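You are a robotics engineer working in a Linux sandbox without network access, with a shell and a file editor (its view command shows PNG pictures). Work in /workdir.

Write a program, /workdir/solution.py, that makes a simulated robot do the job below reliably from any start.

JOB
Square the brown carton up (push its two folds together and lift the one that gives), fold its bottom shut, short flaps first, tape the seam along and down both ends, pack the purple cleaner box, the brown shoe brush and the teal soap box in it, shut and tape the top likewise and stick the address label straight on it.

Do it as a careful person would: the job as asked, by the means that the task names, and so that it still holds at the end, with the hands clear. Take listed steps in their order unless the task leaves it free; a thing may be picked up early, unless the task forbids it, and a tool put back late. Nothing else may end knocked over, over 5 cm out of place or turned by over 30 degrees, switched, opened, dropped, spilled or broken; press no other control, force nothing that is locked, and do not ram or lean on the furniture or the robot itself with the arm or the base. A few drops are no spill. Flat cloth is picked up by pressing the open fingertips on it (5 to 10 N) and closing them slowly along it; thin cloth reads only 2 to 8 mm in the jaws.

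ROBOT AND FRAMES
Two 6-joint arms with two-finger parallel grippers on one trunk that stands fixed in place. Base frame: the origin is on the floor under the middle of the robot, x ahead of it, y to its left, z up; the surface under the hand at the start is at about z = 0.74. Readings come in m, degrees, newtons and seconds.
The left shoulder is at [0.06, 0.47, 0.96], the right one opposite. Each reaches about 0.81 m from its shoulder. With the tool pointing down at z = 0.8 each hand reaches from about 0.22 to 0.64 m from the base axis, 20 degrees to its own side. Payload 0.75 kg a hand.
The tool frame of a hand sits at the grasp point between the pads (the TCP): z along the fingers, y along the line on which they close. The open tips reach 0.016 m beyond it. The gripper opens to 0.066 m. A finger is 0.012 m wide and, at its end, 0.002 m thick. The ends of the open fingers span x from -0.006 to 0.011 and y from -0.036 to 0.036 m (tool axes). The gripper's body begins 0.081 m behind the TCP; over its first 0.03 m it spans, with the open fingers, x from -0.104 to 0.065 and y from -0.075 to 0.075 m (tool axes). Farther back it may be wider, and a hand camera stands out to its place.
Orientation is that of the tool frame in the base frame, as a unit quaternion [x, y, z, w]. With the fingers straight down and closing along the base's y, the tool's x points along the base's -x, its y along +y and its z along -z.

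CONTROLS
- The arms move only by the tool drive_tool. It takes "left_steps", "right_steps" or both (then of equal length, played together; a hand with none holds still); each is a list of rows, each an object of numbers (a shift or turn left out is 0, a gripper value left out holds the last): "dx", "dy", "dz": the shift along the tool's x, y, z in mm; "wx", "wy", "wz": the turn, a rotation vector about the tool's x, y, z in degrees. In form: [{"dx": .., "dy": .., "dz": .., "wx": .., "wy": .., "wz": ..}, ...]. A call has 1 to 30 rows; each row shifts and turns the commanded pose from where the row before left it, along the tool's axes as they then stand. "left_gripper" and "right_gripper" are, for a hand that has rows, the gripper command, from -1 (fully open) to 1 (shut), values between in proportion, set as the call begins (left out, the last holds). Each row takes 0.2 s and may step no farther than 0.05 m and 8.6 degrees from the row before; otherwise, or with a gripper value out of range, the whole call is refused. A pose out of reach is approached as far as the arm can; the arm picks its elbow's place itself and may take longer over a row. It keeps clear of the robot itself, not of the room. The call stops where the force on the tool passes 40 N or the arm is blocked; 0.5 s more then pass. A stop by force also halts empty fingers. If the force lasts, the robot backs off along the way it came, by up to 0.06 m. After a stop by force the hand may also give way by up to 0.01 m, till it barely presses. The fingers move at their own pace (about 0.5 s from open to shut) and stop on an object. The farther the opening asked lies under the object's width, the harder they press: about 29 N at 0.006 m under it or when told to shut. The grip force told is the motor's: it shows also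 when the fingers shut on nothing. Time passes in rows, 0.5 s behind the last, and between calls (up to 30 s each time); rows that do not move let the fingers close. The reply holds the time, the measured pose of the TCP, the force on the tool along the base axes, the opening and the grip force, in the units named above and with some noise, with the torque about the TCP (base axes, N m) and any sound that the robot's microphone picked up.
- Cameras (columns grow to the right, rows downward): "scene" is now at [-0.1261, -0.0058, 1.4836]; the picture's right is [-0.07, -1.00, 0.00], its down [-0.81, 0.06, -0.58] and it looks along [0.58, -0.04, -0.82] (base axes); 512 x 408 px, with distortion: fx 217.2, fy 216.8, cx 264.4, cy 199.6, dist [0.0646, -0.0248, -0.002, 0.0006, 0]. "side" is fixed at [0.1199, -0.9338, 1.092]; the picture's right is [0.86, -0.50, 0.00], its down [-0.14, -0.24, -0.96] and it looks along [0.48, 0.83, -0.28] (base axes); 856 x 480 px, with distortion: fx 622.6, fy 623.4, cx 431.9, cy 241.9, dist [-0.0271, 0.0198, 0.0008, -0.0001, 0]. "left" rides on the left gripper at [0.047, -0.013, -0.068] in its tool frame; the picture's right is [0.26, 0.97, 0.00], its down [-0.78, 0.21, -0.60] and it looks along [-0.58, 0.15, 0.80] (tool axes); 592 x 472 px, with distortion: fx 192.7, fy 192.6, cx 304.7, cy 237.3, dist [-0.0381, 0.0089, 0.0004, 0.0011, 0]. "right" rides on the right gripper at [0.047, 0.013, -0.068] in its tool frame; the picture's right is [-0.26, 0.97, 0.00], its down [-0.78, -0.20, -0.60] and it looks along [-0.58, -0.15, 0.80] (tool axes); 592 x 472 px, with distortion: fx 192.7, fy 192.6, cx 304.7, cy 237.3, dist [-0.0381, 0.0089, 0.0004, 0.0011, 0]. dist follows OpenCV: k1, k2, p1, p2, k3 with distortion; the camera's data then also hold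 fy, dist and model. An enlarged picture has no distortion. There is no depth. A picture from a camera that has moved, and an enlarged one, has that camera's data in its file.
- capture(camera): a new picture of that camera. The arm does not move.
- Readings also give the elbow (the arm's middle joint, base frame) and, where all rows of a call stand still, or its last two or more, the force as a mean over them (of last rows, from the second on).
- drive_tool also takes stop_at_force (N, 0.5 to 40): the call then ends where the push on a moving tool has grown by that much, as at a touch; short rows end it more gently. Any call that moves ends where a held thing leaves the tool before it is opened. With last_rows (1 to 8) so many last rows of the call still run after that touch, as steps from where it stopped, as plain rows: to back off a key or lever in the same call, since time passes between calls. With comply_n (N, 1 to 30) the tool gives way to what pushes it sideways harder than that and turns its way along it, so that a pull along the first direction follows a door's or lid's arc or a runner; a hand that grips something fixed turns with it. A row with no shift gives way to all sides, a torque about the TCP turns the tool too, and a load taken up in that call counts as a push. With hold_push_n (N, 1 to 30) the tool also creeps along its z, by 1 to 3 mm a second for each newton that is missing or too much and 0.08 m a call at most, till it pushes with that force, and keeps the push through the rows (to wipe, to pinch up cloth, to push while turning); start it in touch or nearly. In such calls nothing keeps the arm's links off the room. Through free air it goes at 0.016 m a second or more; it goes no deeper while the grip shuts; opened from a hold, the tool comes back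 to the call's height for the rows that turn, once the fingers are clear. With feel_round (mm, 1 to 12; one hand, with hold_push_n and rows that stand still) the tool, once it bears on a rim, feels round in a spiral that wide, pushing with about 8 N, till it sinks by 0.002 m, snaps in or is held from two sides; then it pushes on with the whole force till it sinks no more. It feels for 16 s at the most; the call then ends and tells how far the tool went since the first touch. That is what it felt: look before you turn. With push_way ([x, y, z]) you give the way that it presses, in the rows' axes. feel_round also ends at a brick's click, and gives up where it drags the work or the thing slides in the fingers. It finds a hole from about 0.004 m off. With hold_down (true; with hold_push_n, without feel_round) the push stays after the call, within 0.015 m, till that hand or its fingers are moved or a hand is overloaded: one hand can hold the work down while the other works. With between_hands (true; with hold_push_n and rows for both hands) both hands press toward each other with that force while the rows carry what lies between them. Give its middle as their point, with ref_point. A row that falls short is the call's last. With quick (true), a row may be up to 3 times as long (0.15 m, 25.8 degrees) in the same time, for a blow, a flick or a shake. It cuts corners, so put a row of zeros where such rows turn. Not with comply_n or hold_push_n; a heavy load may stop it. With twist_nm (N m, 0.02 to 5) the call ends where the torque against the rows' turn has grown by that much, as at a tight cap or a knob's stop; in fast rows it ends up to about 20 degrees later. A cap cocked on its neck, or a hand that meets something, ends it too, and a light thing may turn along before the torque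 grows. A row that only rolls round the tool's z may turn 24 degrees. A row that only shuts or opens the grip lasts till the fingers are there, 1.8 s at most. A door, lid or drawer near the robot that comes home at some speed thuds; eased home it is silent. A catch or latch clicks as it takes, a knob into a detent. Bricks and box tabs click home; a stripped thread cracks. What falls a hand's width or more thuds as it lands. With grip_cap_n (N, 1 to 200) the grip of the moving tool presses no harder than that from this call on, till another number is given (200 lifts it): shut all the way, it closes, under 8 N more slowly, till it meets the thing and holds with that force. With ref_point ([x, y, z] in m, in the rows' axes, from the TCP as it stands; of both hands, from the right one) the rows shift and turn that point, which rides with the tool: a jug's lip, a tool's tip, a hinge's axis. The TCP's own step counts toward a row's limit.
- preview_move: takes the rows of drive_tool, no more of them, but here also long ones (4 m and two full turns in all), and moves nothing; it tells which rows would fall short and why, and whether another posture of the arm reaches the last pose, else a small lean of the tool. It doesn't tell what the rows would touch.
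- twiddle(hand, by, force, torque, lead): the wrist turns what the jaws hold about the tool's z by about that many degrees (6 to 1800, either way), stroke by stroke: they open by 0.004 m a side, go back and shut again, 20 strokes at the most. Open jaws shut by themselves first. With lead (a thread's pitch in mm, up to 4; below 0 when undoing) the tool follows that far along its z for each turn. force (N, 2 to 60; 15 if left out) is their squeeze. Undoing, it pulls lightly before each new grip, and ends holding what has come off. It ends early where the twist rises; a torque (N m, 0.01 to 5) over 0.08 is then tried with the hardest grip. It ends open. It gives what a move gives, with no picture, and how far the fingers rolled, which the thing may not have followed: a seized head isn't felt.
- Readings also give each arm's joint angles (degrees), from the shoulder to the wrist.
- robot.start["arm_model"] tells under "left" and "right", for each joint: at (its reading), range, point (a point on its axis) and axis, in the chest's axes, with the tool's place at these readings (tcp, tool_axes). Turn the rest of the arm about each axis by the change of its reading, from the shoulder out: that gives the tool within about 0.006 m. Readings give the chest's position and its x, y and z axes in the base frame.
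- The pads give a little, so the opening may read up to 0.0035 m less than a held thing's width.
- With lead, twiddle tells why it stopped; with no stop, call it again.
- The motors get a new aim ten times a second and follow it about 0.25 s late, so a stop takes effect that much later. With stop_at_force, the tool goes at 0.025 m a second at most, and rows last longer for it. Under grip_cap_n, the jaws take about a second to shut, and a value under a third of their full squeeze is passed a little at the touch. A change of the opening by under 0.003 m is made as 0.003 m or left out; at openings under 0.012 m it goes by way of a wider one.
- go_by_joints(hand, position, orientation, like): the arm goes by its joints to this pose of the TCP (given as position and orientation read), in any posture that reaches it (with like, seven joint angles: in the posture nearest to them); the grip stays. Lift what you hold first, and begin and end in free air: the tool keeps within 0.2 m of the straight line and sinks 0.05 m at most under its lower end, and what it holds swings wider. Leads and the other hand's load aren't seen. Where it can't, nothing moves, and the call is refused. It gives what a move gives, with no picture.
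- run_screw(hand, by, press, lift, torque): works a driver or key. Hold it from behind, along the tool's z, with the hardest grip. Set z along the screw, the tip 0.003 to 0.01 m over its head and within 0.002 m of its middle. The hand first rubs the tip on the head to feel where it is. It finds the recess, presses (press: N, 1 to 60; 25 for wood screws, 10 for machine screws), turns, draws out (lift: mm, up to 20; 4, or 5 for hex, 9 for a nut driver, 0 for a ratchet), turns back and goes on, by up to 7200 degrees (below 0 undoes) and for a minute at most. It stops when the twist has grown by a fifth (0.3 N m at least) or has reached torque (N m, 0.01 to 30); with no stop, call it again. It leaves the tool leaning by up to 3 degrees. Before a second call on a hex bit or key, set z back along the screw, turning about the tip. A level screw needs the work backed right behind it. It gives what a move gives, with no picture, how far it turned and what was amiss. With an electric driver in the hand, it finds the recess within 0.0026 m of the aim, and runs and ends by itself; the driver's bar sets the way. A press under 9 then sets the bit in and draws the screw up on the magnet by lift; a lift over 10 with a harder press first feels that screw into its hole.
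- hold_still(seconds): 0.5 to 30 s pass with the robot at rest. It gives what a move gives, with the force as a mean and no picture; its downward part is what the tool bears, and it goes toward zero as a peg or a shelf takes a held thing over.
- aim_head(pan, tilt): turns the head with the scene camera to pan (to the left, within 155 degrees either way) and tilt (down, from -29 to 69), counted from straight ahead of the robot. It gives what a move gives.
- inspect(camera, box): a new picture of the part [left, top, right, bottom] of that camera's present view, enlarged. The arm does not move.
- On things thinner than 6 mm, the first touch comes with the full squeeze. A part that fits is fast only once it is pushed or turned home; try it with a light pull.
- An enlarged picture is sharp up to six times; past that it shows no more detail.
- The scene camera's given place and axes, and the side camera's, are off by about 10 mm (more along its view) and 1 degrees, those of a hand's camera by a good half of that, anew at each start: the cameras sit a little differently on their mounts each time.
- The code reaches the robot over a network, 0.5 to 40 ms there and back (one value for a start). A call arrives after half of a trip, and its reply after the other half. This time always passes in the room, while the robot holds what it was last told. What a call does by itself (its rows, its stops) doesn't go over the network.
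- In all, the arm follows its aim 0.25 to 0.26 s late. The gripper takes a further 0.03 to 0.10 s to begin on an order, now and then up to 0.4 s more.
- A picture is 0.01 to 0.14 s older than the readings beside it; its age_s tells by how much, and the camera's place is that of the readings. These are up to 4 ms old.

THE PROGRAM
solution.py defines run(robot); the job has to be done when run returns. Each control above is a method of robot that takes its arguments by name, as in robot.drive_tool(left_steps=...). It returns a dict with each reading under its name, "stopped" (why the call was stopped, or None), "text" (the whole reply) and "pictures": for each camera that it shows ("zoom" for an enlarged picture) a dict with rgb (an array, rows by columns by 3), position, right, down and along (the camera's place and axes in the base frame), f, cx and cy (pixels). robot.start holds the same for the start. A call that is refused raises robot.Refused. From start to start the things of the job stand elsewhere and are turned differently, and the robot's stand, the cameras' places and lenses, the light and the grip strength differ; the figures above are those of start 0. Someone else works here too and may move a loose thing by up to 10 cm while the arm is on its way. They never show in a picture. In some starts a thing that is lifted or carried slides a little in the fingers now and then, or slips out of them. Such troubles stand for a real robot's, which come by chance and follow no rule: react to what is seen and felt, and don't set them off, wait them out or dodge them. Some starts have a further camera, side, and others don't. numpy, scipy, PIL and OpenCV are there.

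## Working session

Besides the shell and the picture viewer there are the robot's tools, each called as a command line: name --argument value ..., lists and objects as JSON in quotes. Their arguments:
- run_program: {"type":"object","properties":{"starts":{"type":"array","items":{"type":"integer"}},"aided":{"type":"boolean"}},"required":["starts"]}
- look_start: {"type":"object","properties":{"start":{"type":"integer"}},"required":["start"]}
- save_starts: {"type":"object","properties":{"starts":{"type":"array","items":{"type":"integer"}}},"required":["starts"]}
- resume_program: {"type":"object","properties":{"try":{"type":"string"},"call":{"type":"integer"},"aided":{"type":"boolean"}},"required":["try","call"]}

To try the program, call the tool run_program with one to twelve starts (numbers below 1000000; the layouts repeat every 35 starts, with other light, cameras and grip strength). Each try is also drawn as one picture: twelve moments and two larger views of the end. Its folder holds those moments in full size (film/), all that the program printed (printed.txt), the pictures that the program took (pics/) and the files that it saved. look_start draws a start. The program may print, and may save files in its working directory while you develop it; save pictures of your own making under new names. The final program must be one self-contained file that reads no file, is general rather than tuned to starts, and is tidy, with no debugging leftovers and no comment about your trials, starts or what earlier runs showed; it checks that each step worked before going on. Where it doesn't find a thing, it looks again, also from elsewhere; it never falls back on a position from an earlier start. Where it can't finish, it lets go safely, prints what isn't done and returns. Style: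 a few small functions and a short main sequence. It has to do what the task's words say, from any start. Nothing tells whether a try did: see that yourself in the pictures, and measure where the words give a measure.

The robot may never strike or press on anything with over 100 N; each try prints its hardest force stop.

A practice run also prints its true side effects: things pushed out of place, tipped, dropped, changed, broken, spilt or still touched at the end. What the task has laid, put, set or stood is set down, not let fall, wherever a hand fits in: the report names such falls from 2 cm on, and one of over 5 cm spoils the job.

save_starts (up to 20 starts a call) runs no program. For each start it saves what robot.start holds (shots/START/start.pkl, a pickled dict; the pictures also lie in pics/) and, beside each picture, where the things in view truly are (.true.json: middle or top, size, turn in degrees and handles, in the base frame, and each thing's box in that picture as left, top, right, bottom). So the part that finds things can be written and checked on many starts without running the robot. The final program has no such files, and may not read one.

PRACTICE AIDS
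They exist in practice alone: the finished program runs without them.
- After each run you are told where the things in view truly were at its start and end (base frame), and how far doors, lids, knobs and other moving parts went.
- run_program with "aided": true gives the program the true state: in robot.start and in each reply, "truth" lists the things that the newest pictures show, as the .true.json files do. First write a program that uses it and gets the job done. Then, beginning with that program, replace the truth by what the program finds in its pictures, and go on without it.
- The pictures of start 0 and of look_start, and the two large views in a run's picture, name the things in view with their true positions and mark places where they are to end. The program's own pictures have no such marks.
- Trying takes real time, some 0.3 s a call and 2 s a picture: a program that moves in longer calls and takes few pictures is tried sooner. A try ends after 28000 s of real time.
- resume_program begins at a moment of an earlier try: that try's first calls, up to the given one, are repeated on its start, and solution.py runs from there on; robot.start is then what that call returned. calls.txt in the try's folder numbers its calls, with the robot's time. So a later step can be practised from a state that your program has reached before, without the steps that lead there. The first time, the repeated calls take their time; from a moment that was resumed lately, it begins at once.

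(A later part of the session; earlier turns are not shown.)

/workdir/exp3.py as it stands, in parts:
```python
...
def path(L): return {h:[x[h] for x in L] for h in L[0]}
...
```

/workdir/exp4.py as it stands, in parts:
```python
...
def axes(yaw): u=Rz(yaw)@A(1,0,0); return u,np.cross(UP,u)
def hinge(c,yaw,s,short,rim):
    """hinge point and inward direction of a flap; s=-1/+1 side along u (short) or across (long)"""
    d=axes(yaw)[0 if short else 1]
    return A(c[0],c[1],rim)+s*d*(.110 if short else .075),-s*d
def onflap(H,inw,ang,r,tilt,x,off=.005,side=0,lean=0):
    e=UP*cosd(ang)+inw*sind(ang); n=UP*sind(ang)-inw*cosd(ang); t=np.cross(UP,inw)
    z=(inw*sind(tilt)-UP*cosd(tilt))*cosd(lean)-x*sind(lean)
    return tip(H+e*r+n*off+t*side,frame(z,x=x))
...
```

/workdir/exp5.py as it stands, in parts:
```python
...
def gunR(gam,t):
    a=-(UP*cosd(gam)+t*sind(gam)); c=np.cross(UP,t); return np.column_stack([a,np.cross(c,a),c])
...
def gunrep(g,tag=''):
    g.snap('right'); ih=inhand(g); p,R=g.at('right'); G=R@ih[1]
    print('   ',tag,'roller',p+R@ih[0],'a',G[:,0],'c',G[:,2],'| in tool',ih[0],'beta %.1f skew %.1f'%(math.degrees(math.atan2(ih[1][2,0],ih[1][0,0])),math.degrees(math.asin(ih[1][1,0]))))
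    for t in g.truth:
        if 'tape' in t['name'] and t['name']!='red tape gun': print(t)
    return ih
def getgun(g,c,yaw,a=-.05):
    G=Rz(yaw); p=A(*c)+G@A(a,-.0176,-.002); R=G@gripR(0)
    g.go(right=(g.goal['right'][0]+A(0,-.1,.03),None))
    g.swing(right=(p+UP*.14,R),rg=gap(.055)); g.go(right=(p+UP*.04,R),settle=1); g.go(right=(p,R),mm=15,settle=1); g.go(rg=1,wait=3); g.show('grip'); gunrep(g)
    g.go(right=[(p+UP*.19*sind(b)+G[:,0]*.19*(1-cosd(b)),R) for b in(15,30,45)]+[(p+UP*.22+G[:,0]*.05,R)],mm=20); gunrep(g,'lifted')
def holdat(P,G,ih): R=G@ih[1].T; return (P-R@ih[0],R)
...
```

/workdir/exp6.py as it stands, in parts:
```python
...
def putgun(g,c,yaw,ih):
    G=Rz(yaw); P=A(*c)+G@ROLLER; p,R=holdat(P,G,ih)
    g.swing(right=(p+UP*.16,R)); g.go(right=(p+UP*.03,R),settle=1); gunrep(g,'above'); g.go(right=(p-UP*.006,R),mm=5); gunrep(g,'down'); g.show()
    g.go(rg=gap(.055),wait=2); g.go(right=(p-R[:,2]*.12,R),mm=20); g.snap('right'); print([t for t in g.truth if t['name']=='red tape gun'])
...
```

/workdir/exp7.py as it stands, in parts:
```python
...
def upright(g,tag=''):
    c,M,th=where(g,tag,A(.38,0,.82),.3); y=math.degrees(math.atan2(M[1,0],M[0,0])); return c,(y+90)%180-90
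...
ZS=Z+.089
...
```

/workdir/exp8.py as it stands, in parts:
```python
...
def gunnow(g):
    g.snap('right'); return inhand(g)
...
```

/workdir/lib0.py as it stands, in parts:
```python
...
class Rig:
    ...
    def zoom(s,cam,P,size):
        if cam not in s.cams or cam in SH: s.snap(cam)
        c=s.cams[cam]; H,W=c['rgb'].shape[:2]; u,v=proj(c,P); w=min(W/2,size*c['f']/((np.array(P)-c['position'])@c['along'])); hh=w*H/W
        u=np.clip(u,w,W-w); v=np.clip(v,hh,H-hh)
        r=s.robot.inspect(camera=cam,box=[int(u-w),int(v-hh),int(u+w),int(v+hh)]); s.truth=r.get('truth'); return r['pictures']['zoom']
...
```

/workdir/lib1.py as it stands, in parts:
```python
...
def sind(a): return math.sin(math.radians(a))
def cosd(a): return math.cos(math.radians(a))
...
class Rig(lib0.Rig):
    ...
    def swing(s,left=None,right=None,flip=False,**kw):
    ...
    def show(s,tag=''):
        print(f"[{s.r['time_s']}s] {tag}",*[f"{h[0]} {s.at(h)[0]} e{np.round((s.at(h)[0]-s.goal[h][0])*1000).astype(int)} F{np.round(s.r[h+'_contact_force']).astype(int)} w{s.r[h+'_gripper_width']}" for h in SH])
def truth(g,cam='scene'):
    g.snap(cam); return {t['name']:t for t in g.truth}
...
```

View /workdir/view/m1.png

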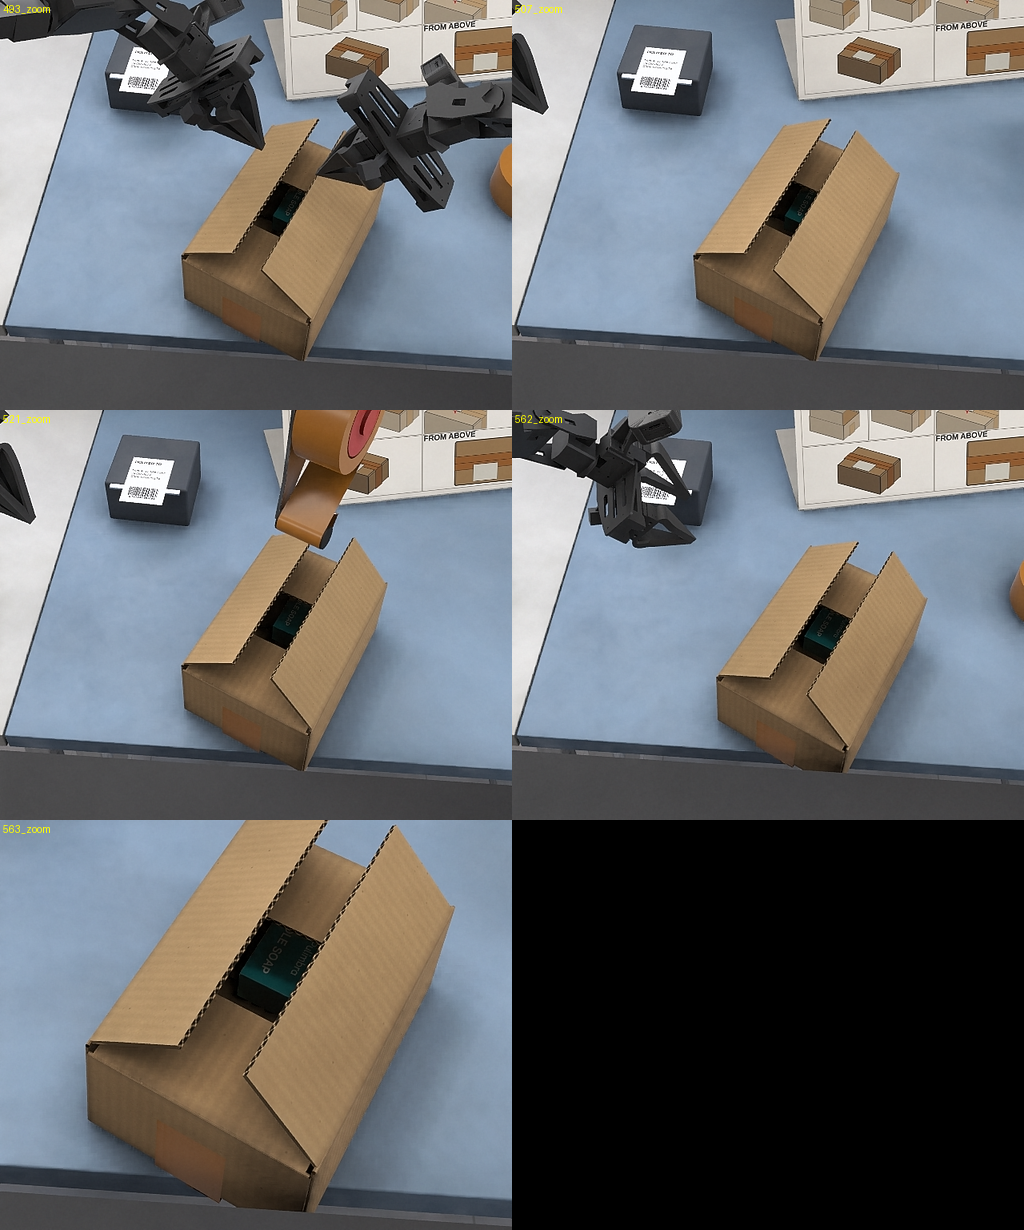

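```bash
cd /workdir; grep -n "558\.\|560\." runs/061_start5/calls.txt; cat > solution.py <<'E'
import sys
sys.path.insert(0,'/workdir')
from exp8 import *
@guard
def run(robot):
    g=Rig(robot); c,yaw=upright(g,'start'); u,w=axes(yaw); c[2]=.836; ih=gunrep(g); print([t for t in g.truth if t['name']=='red tape gun'])
    H=lambda a,z,gam,s=0:holdat(c+u*a+UP*z+w*s,gunR(gam,-u),ih)
    def see(t):
        g.show(t); upright(g); g.zoom('scene',c+u*.03,.1)
    see('shut')
    g.go(right=H(.045,-.022,0),mm=4); see('deep'); g.go(right=H(.02,-.022,0),mm=5); see('rolled')
    g.go(right=H(.02,-.022,15),deg=4); g.go(right=H(-.0,-.022,15),mm=5); see('lean')
    g.go(right=H(-.03,-.022,15,-.015),mm=5); see('side')
E
```

```text
446:446 558.7 s drive_tool
447:447 558.7 s capture
448:448 560.9 s drive_tool
449:449 560.9 s capture
```

resume_program --try "061_start5" --call 447 --aided true

```text
start 5: the program ran to its end; ended at 567 s after 18 calls; force stops 0; side effects: pk gun is still touched; picture: runs/062_start5/film.png
truly, at the start (base frame, m): brown carton middle [0.474, -0.001, 0.742], turned -88.0 degrees; purple cleaner box middle [0.288, 0.168, 0.761], turned -93.0 degrees; brown carton inside top [0.434, -0.002, 0.818], turned -88.0 degrees; brown shoe brush middle [0.436, 0.203, 0.756], turned -80.0 degrees; teal soap box middle [0.297, 0.042, 0.754], turned -168.0 degrees; address label middle [0.595, 0.175, 0.815], turned -94.0 degrees; brown carton front bottom flap middle [0.39, -0.003, 0.742], turned to 0.0 degrees (shut 90.0, open 0.0); brown carton back bottom flap middle [0.394, -0.153, 0.751], turned to 0.0 degrees (shut 90.0, open 0.0); brown carton left bottom flap middle [0.393, 0.032, 0.748], turned to 0.0 degrees (shut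 90.0, open 0.0); brown carton left wall middle [0.473, 0.034, 0.748], turned to 2.0 degrees (shut 90.0, open 0.0); brown carton back wall middle [0.478, -0.151, 0.751], turned to 178.0 degrees (shut 90.0, open 0.0); label feeder middle [0.633, 0.172, 0.777], turned -94.0 degrees; brown carton left top flap middle [0.553, 0.036, 0.748], turned to 0.0 degrees (shut 90.0, open 0.0); brown carton front top flap middle [0.557, 0.001, 0.742], turned to 0.0 degrees (shut 90.0, open 0.0); brown carton back top flap middle [0.561, -0.149, 0.751], turned to 0.0 degrees (shut 90.0, open 0.0); folded teal t-shirt middle [0.428, 0.513, 0.771], turned -89.0 degrees
truly, at the end (base frame, m): brown carton middle [0.318, -0.095, 0.787], turned 155.0 degrees; purple cleaner box middle [0.309, -0.059, 0.768], turned 151.0 degrees; brown carton inside top [0.351, -0.026, 0.748], turned 155.0 degrees; brown shoe brush middle [0.317, 0.01, 0.764], turned -26.0 degrees; teal soap box middle [0.409, -0.044, 0.761], turned 155.0 degrees; address label middle [0.595, 0.175, 0.815], turned -94.0 degrees; red tape gun middle [0.335, -0.036, 0.996], turned -32.0 degrees; brown carton back top flap middle [0.375, 0.019, 0.861], turned to 43.2 degrees (shut 90.0, open 0.0); brown carton right top flap middle [0.285, 0.005, 0.829], turned to 90.0 degrees (shut 90.0, open 0.0); brown carton front top flap middle [0.334, -0.06, 0.833], turned to 90.3 degrees (shut 90.0, open 0.0); brown carton left top flap middle [0.419, -0.057, 0.829], turned to 90.0 degrees (shut 90.0, open 0.0); brown carton right wall middle [0.251, 0.022, 0.787], turned to 90.9 degrees (shut 90.0, open 0.0); brown carton back wall middle [0.386, 0.043, 0.787], turned to 89.1 degrees (shut 90.0, open 0.0); brown carton left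 wall middle [0.453, -0.074, 0.787], turned to 90.9 degrees (shut 90.0, open 0.0); brown carton front bottom flap middle [0.334, -0.06, 0.742], turned to 90.1 degrees (shut 90.0, open 0.0); brown carton back bottom flap middle [0.37, 0.008, 0.742], turned to 90.0 degrees (shut 90.0, open 0.0)
truly, parts that move: brown carton front bottom flap turns from 90 (shut) to 0 (open) degrees: 0 at the start, 0 to 90.1 on the way, 90.1 at the end; brown carton back bottom flap turns from 90 (shut) to 0 (open) degrees: 0 at the start, 0 to 90.1 on the way, 90 at the end; brown carton left bottom flap turns from 90 (shut) to 0 (open) degrees: 0 at the start, 0 to 89.8 on the way, 89.8 at the end; brown carton left wall turns from 90 (shut) to 0 (open) degrees: 2 at the start, 2 to 90.9 on the way, 90.9 at the end; brown carton back wall turns from 90 (shut) to 0 (open) degrees: 178 at the start, 89.1 to 178 on the way, 89.1 at the end; brown carton left top flap turns from 90 (shut) to 0 (open) degrees: 0 at the start, 0 to 90 on the way, 90 at the end; brown carton front top flap turns from 90 (shut) to 0 (open) degrees: 0 at the start, 0 to 90.3 on the way, 90.3 at the end; brown carton back top flap turns from 90 (shut) to 0 (open) degrees: 0 at the start, 0 to 52.3 on the way, 43.2 at the end
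state from /workdir/runs/061_start5/rig.pkl
[558.7s] start c [ 0.352 -0.026  0.787] u [-0.903  0.429 -0.001] v [-0.001  0.     1.   ] th 90.8 | bb90 bt43 fb90 ft90 lb90 lt90 rt90
     roller [ 0.382 -0.053  0.846] a [-0.063 -0.065 -0.996] c [-0.442 -0.893  0.086] | in tool [0.166 0.049 0.111] beta 35.9 skew 4.9
[{'name': 'red tape gun', 'centre': [0.436, -0.066, 0.986], 'size': [0.307, 0.125, 0.058], 'yaw': -127.0, 'tilt': 85, 'foot_top_z': [0.83, 1.142], 'handles': [[0.426, -0.052, 1.08]]}]
[558.7s] shut l [0.348 0.25  1.003] e[-2  0  3] F[ 4 -1 -2] w0.0 r [ 0.427 -0.047  1.047] e[ 1  4 17] F[ 5  3 14] w0.0217
[558.7s]  c [ 0.352 -0.026  0.787] u [-0.903  0.429 -0.001] v [-0.001  0.     1.   ] th 90.8 | bb90 bt43 fb90 ft90 lb90 lt90 rt90
[560.5s] deep l [0.348 0.25  1.003] e[-2  0  3] F[ 4 -1 -2] w0.0 r [ 0.425 -0.053  1.046] e[ 1  0 29] F[10  8  9] w0.022
[560.5s]  c [ 0.352 -0.026  0.787] u [-0.903  0.429 -0.001] v [-0.001  0.     1.   ] th 90.8 | bb90 bt43 fb90 ft90 lb90 lt90 rt90
[562.3s] rolled l [0.348 0.25  1.003] e[-2  0  3] F[ 4 -1 -2] w0.0 r [ 0.403 -0.041  1.047] e[ 1  0 30] F[10  8  8] w0.022
[562.3s]  c [ 0.352 -0.026  0.787] u [-0.903  0.429 -0.001] v [-0.002 -0.001  1.   ] th 90.9 | bb90 bt43 ft90 lb90 lt90 rt90
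[565.1s] lean l [0.348 0.25  1.004] e[-2  0  4] F[ 3 -2 -2] w0.0 r [ 0.334 -0.009  1.046] e[-2  1 28] F[6 9 6] w0.0217
[565.1s]  c [ 0.352 -0.026  0.787] u [-0.903  0.429 -0.   ] v [0. 0. 1.] th 90.9 | bb90 bt43 fb90 ft90 lt90 rt90
[567.1s] side l [0.348 0.25  1.004] e[-2  0  4] F[ 3 -1 -1] w0.0 r [ 0.301 -0.009  1.045] e[-1  1 27] F[6 9 6] w0.0217
[567.1s]  c [ 0.352 -0.026  0.787] u [-0.903  0.429 -0.   ] v [0. 0. 1.] th 90.9 | bb90 bt43 fb90 ft90 lt90 rt90
```

```bash
cd /workdir
cat >> exp8.py <<'E'
def cradle(c,yaw,rim,ang,s=1,r=.04,off=.005,at=0,t=38):
    u,w=axes(yaw); H,inw=hinge(c,yaw,s,False,rim); p,R=onflap(H,inw,ang,r,t,-u,off)
    return p-.033*(inw*cosd(t)+UP*sind(t))+u*at,R
def tape(g,top,find):
    c,yaw=find(g,'start'); u,w=axes(yaw); c[2]=top; ih=gunrep(g)
    H=lambda a,z,gam,s=0:holdat(c+u*a+UP*z+w*s,gunR(gam,-u),ih)
    def see(t):
        i=gunnow(g); p,R=g.at('right'); r=p+R@i[0]-c; G=R@i[1]
        print('  ',t,g.r['time_s'],g.r['right_gripper_width'],'roller u %.3f w %.3f z %.3f gam %.0f beta %.0f skew %.1f'%(r@u,r@w,r[2],math.degrees(math.atan2(G[:,0]@u,-G[2,0])),math.degrees(math.atan2(i[1][2,0],i[1][0,0])),math.degrees(math.asin(i[1][1,0]))),i[0]); return i
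    g.swing(right=H(.045,.12,0,-.015)); ih=see('above'); g.go(right=H(.045,.075,0,-.015),settle=1)
    g.go(right=H(.045,-.01,0,-.012),mm=8); see('shut'); g.go(right=H(-.005,-.01,0),mm=8); see('tack'); g.go(right=H(0,.15,0),mm=25); ih=see('cut')
    c,yaw=find(g,'tacked'); u,w=axes(yaw); c[2]=top
    g.go(right=[H(.165,.08,-8),H(.155,-.035,-8)],settle=1)
    g.go(right=H(.093,-.035,-8),mm=6); see('wall')
    g.go(right=H(.093,-.008,-8),mm=6); see('rim'); find(g)
    g.go(right=[H(.116,.002,-6),H(.116,.026,-3),H(.098,.026,0),H(.098,-.008,0),H(.07,-.008,0)],mm=6); see('top')
    g.go(right=H(-.1,-.008,0),mm=8); see('end'); g.go(right=H(-.1,.035,0),mm=15)
    g.swing(right=H(-.115,.035,68)); ih=see('leant'); c,yaw=find(g); u,w=axes(yaw); c[2]=top
    g.go(right=[H(-.14,.02,68),H(-.14,-.01,68)],mm=8); see('over')
    g.go(right=H(-.098,-.006,70),mm=6); see('deep'); find(g)
    g.go(right=[H(-.15,-.006,70)],mm=12); see('off')
    g.swing(right=H(-.2,.06,30)); g.go(right=H(-.2,.13,20),mm=20); return see('away')
E
cat > solution.py <<'E'
import sys
sys.path.insert(0,'/workdir')
from exp8 import *
@guard
def run(robot):
    g=Rig(robot); c,yaw=upright(g,'start'); K=lambda a,**k:cradle(c,yaw,ZS+.004,a,**k)
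    g.go(left=K(10,r=.07),right=(A(.35,-.25,1.0),None),lg_=-1); g.go(left=[K(30),K(50),K(70),K(90),K(90,off=-.012)],mm=12); g.show(); upright(g,'held'); t=truth(g)['red tape gun']
    getgun(g,t['centre'],t['yaw']); ih=tape(g,.835,upright); p,R=g.goal['left']; g.go(left=[(p-R[:,2]*.1,R)]); putgun(g,(.424,-.369,.769),-7,ih)
    c,yaw=upright(g,'end'); g.zoom('scene',c,.17)
E
```

```text
(no output)
```

resume_program --try "060_start5" --call 425 --aided true

```text
start 5: the program crashed; ended at 531 s after 6 calls; force stops 0; side effects: pk carton back top is still touched; picture: runs/063_start5/film.png
truly, at the start (base frame, m): brown carton middle [0.474, -0.001, 0.742], turned -88.0 degrees; purple cleaner box middle [0.288, 0.168, 0.761], turned -93.0 degrees; brown carton inside top [0.434, -0.002, 0.818], turned -88.0 degrees; brown shoe brush middle [0.436, 0.203, 0.756], turned -80.0 degrees; teal soap box middle [0.297, 0.042, 0.754], turned -168.0 degrees; address label middle [0.595, 0.175, 0.815], turned -94.0 degrees; brown carton front bottom flap middle [0.39, -0.003, 0.742], turned to 0.0 degrees (shut 90.0, open 0.0); brown carton back bottom flap middle [0.394, -0.153, 0.751], turned to 0.0 degrees (shut 90.0, open 0.0); brown carton left bottom flap middle [0.393, 0.032, 0.748], turned to 0.0 degrees (shut 90.0, open 0.0); brown carton left wall middle [0.473, 0.034, 0.748], turned to 2.0 degrees (shut 90.0, open 0.0); brown carton back wall middle [0.478, -0.151, 0.751], turned to 178.0 degrees (shut 90.0, open 0.0); label feeder middle [0.633, 0.172, 0.777], turned -94.0 degrees; brown carton left top flap middle [0.553, 0.036, 0.748], turned to 0.0 degrees (shut 90.0, open 0.0); brown carton front top flap middle [0.557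, 0.001, 0.742], turned to 0.0 degrees (shut 90.0, open 0.0); brown carton back top flap middle [0.561, -0.149, 0.751], turned to 0.0 degrees (shut 90.0, open 0.0); folded teal t-shirt middle [0.428, 0.513, 0.771], turned -89.0 degrees
truly, at the end (base frame, m): brown carton middle [0.319, -0.099, 0.787], turned 154.0 degrees; purple cleaner box middle [0.31, -0.063, 0.768], turned 151.0 degrees; brown carton inside top [0.352, -0.029, 0.748], turned 154.0 degrees; brown shoe brush middle [0.319, 0.006, 0.764], turned -26.0 degrees; teal soap box middle [0.41, -0.048, 0.761], turned 155.0 degrees; address label middle [0.595, 0.175, 0.815], turned -94.0 degrees; brown carton back top flap middle [0.371, 0.004, 0.833], turned to 90.3 degrees (shut 90.0, open 0.0); brown carton back wall middle [0.388, 0.039, 0.787], turned to 89.1 degrees (shut 90.0, open 0.0); brown carton back bottom flap middle [0.371, 0.004, 0.742], turned to 90.1 degrees (shut 90.0, open 0.0); brown carton left top flap middle [0.42, -0.061, 0.829], turned to 90.0 degrees (shut 90.0, open 0.0); brown carton right top flap middle [0.287, 0.002, 0.829], turned to 90.0 degrees (shut 90.0, open 0.0); brown carton front top flap middle [0.332, -0.071, 0.856], turned to 52.0 degrees (shut 90.0, open 0.0); brown carton left wall middle [0.454, -0.079, 0.787], turned to 90.9 degrees (shut 90.0, open 0.0); brown carton front bottom flap middle [0.335, -0.064, 0.742], turned to 90.1 degrees (shut 90.0, open 0.0); brown carton right wall middle [0.253, 0.019, 0.787], turned to 90.9 degrees (shut 90.0, open 0.0); red tape gun middle [0.431, -0.36, 0.769], turned -1.0 degrees
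truly, parts that move: brown carton front bottom flap turns from 90 (shut) to 0 (open) degrees: 0 at the start, 0 to 90.1 on the way, 90.1 at the end; brown carton back bottom flap turns from 90 (shut) to 0 (open) degrees: 0 at the start, 0 to 90.1 on the way, 90.1 at the end; brown carton left bottom flap turns from 90 (shut) to 0 (open) degrees: 0 at the start, 0 to 89.8 on the way, 89.8 at the end; brown carton left wall turns from 90 (shut) to 0 (open) degrees: 2 at the start, 2 to 90.9 on the way, 90.9 at the end; brown carton back wall turns from 90 (shut) to 0 (open) degrees: 178 at the start, 89.1 to 178 on the way, 89.1 at the end; brown carton left top flap turns from 90 (shut) to 0 (open) degrees: 0 at the start, 0 to 90 on the way, 90 at the end; brown carton front top flap turns from 90 (shut) to 0 (open) degrees: 0 at the start, 0 to 52.1 on the way, 52 at the end; brown carton back top flap turns from 90 (shut) to 0 (open) degrees: 0 at the start, 0 to 90.3 on the way, 90.3 at the end
state from /workdir/runs/060_start5/rig.pkl
[526.4s] start c [ 0.352 -0.026  0.787] u [-0.903  0.429 -0.001] v [-0.001  0.     1.   ] th 90.8 | bb90 bt52 fb90 ft52 lb90 lt88 rt88
[531.1s]  l [0.384 0.033 0.827] e[ 1 -5 13] F[ 3  3 16] w0.0661 r [ 0.349 -0.254  0.997] e[-1 -4 -3] F[ 6  4 -3] w0.0
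[531.1s] held c [ 0.353 -0.03   0.787] u [-0.901  0.434 -0.001] v [-0.001  0.001  1.   ] th 90.9 | bb90 bt90 fb90 ft52 lb90 lt90 rt90
Traceback (most recent call last):
  File "/workdir/lib0.py", line 141, in run
    try: f(robot)
         ~^^^^^^^
  File "solution.py", line 7, in run
    g.go(left=K(10,r=.07),right=(A(.35,-.25,1.0),None),lg_=-1); g.go(left=[K(30),K(50),K(70),K(90),K(90,off=-.012)],mm=12); g.show(); upright(g,'held'); t=truth(g)['red tape gun']
                                                                                                                                                           ~~~~~~~~^^^^^^^^^^^^^^^^
KeyError: 'red tape gun'
```

```bash
cd /workdir; ls; wc -l *.py
```

```text
__pycache__
exp1.py
exp2.py
exp3.py
exp4.py
exp5.py
exp6.py
exp7.py
exp8.py
exp_gun.py
lib0.py
lib1.py
pics
runs
shots
solution.py
start0
tools
view
   50 exp1.py
   59 exp2.py
   38 exp3.py
   67 exp4.py
   36 exp5.py
   57 exp6.py
   50 exp7.py
   49 exp8.py
   29 exp_gun.py
  143 lib0.py
  119 lib1.py
    9 solution.py
  706 total
```

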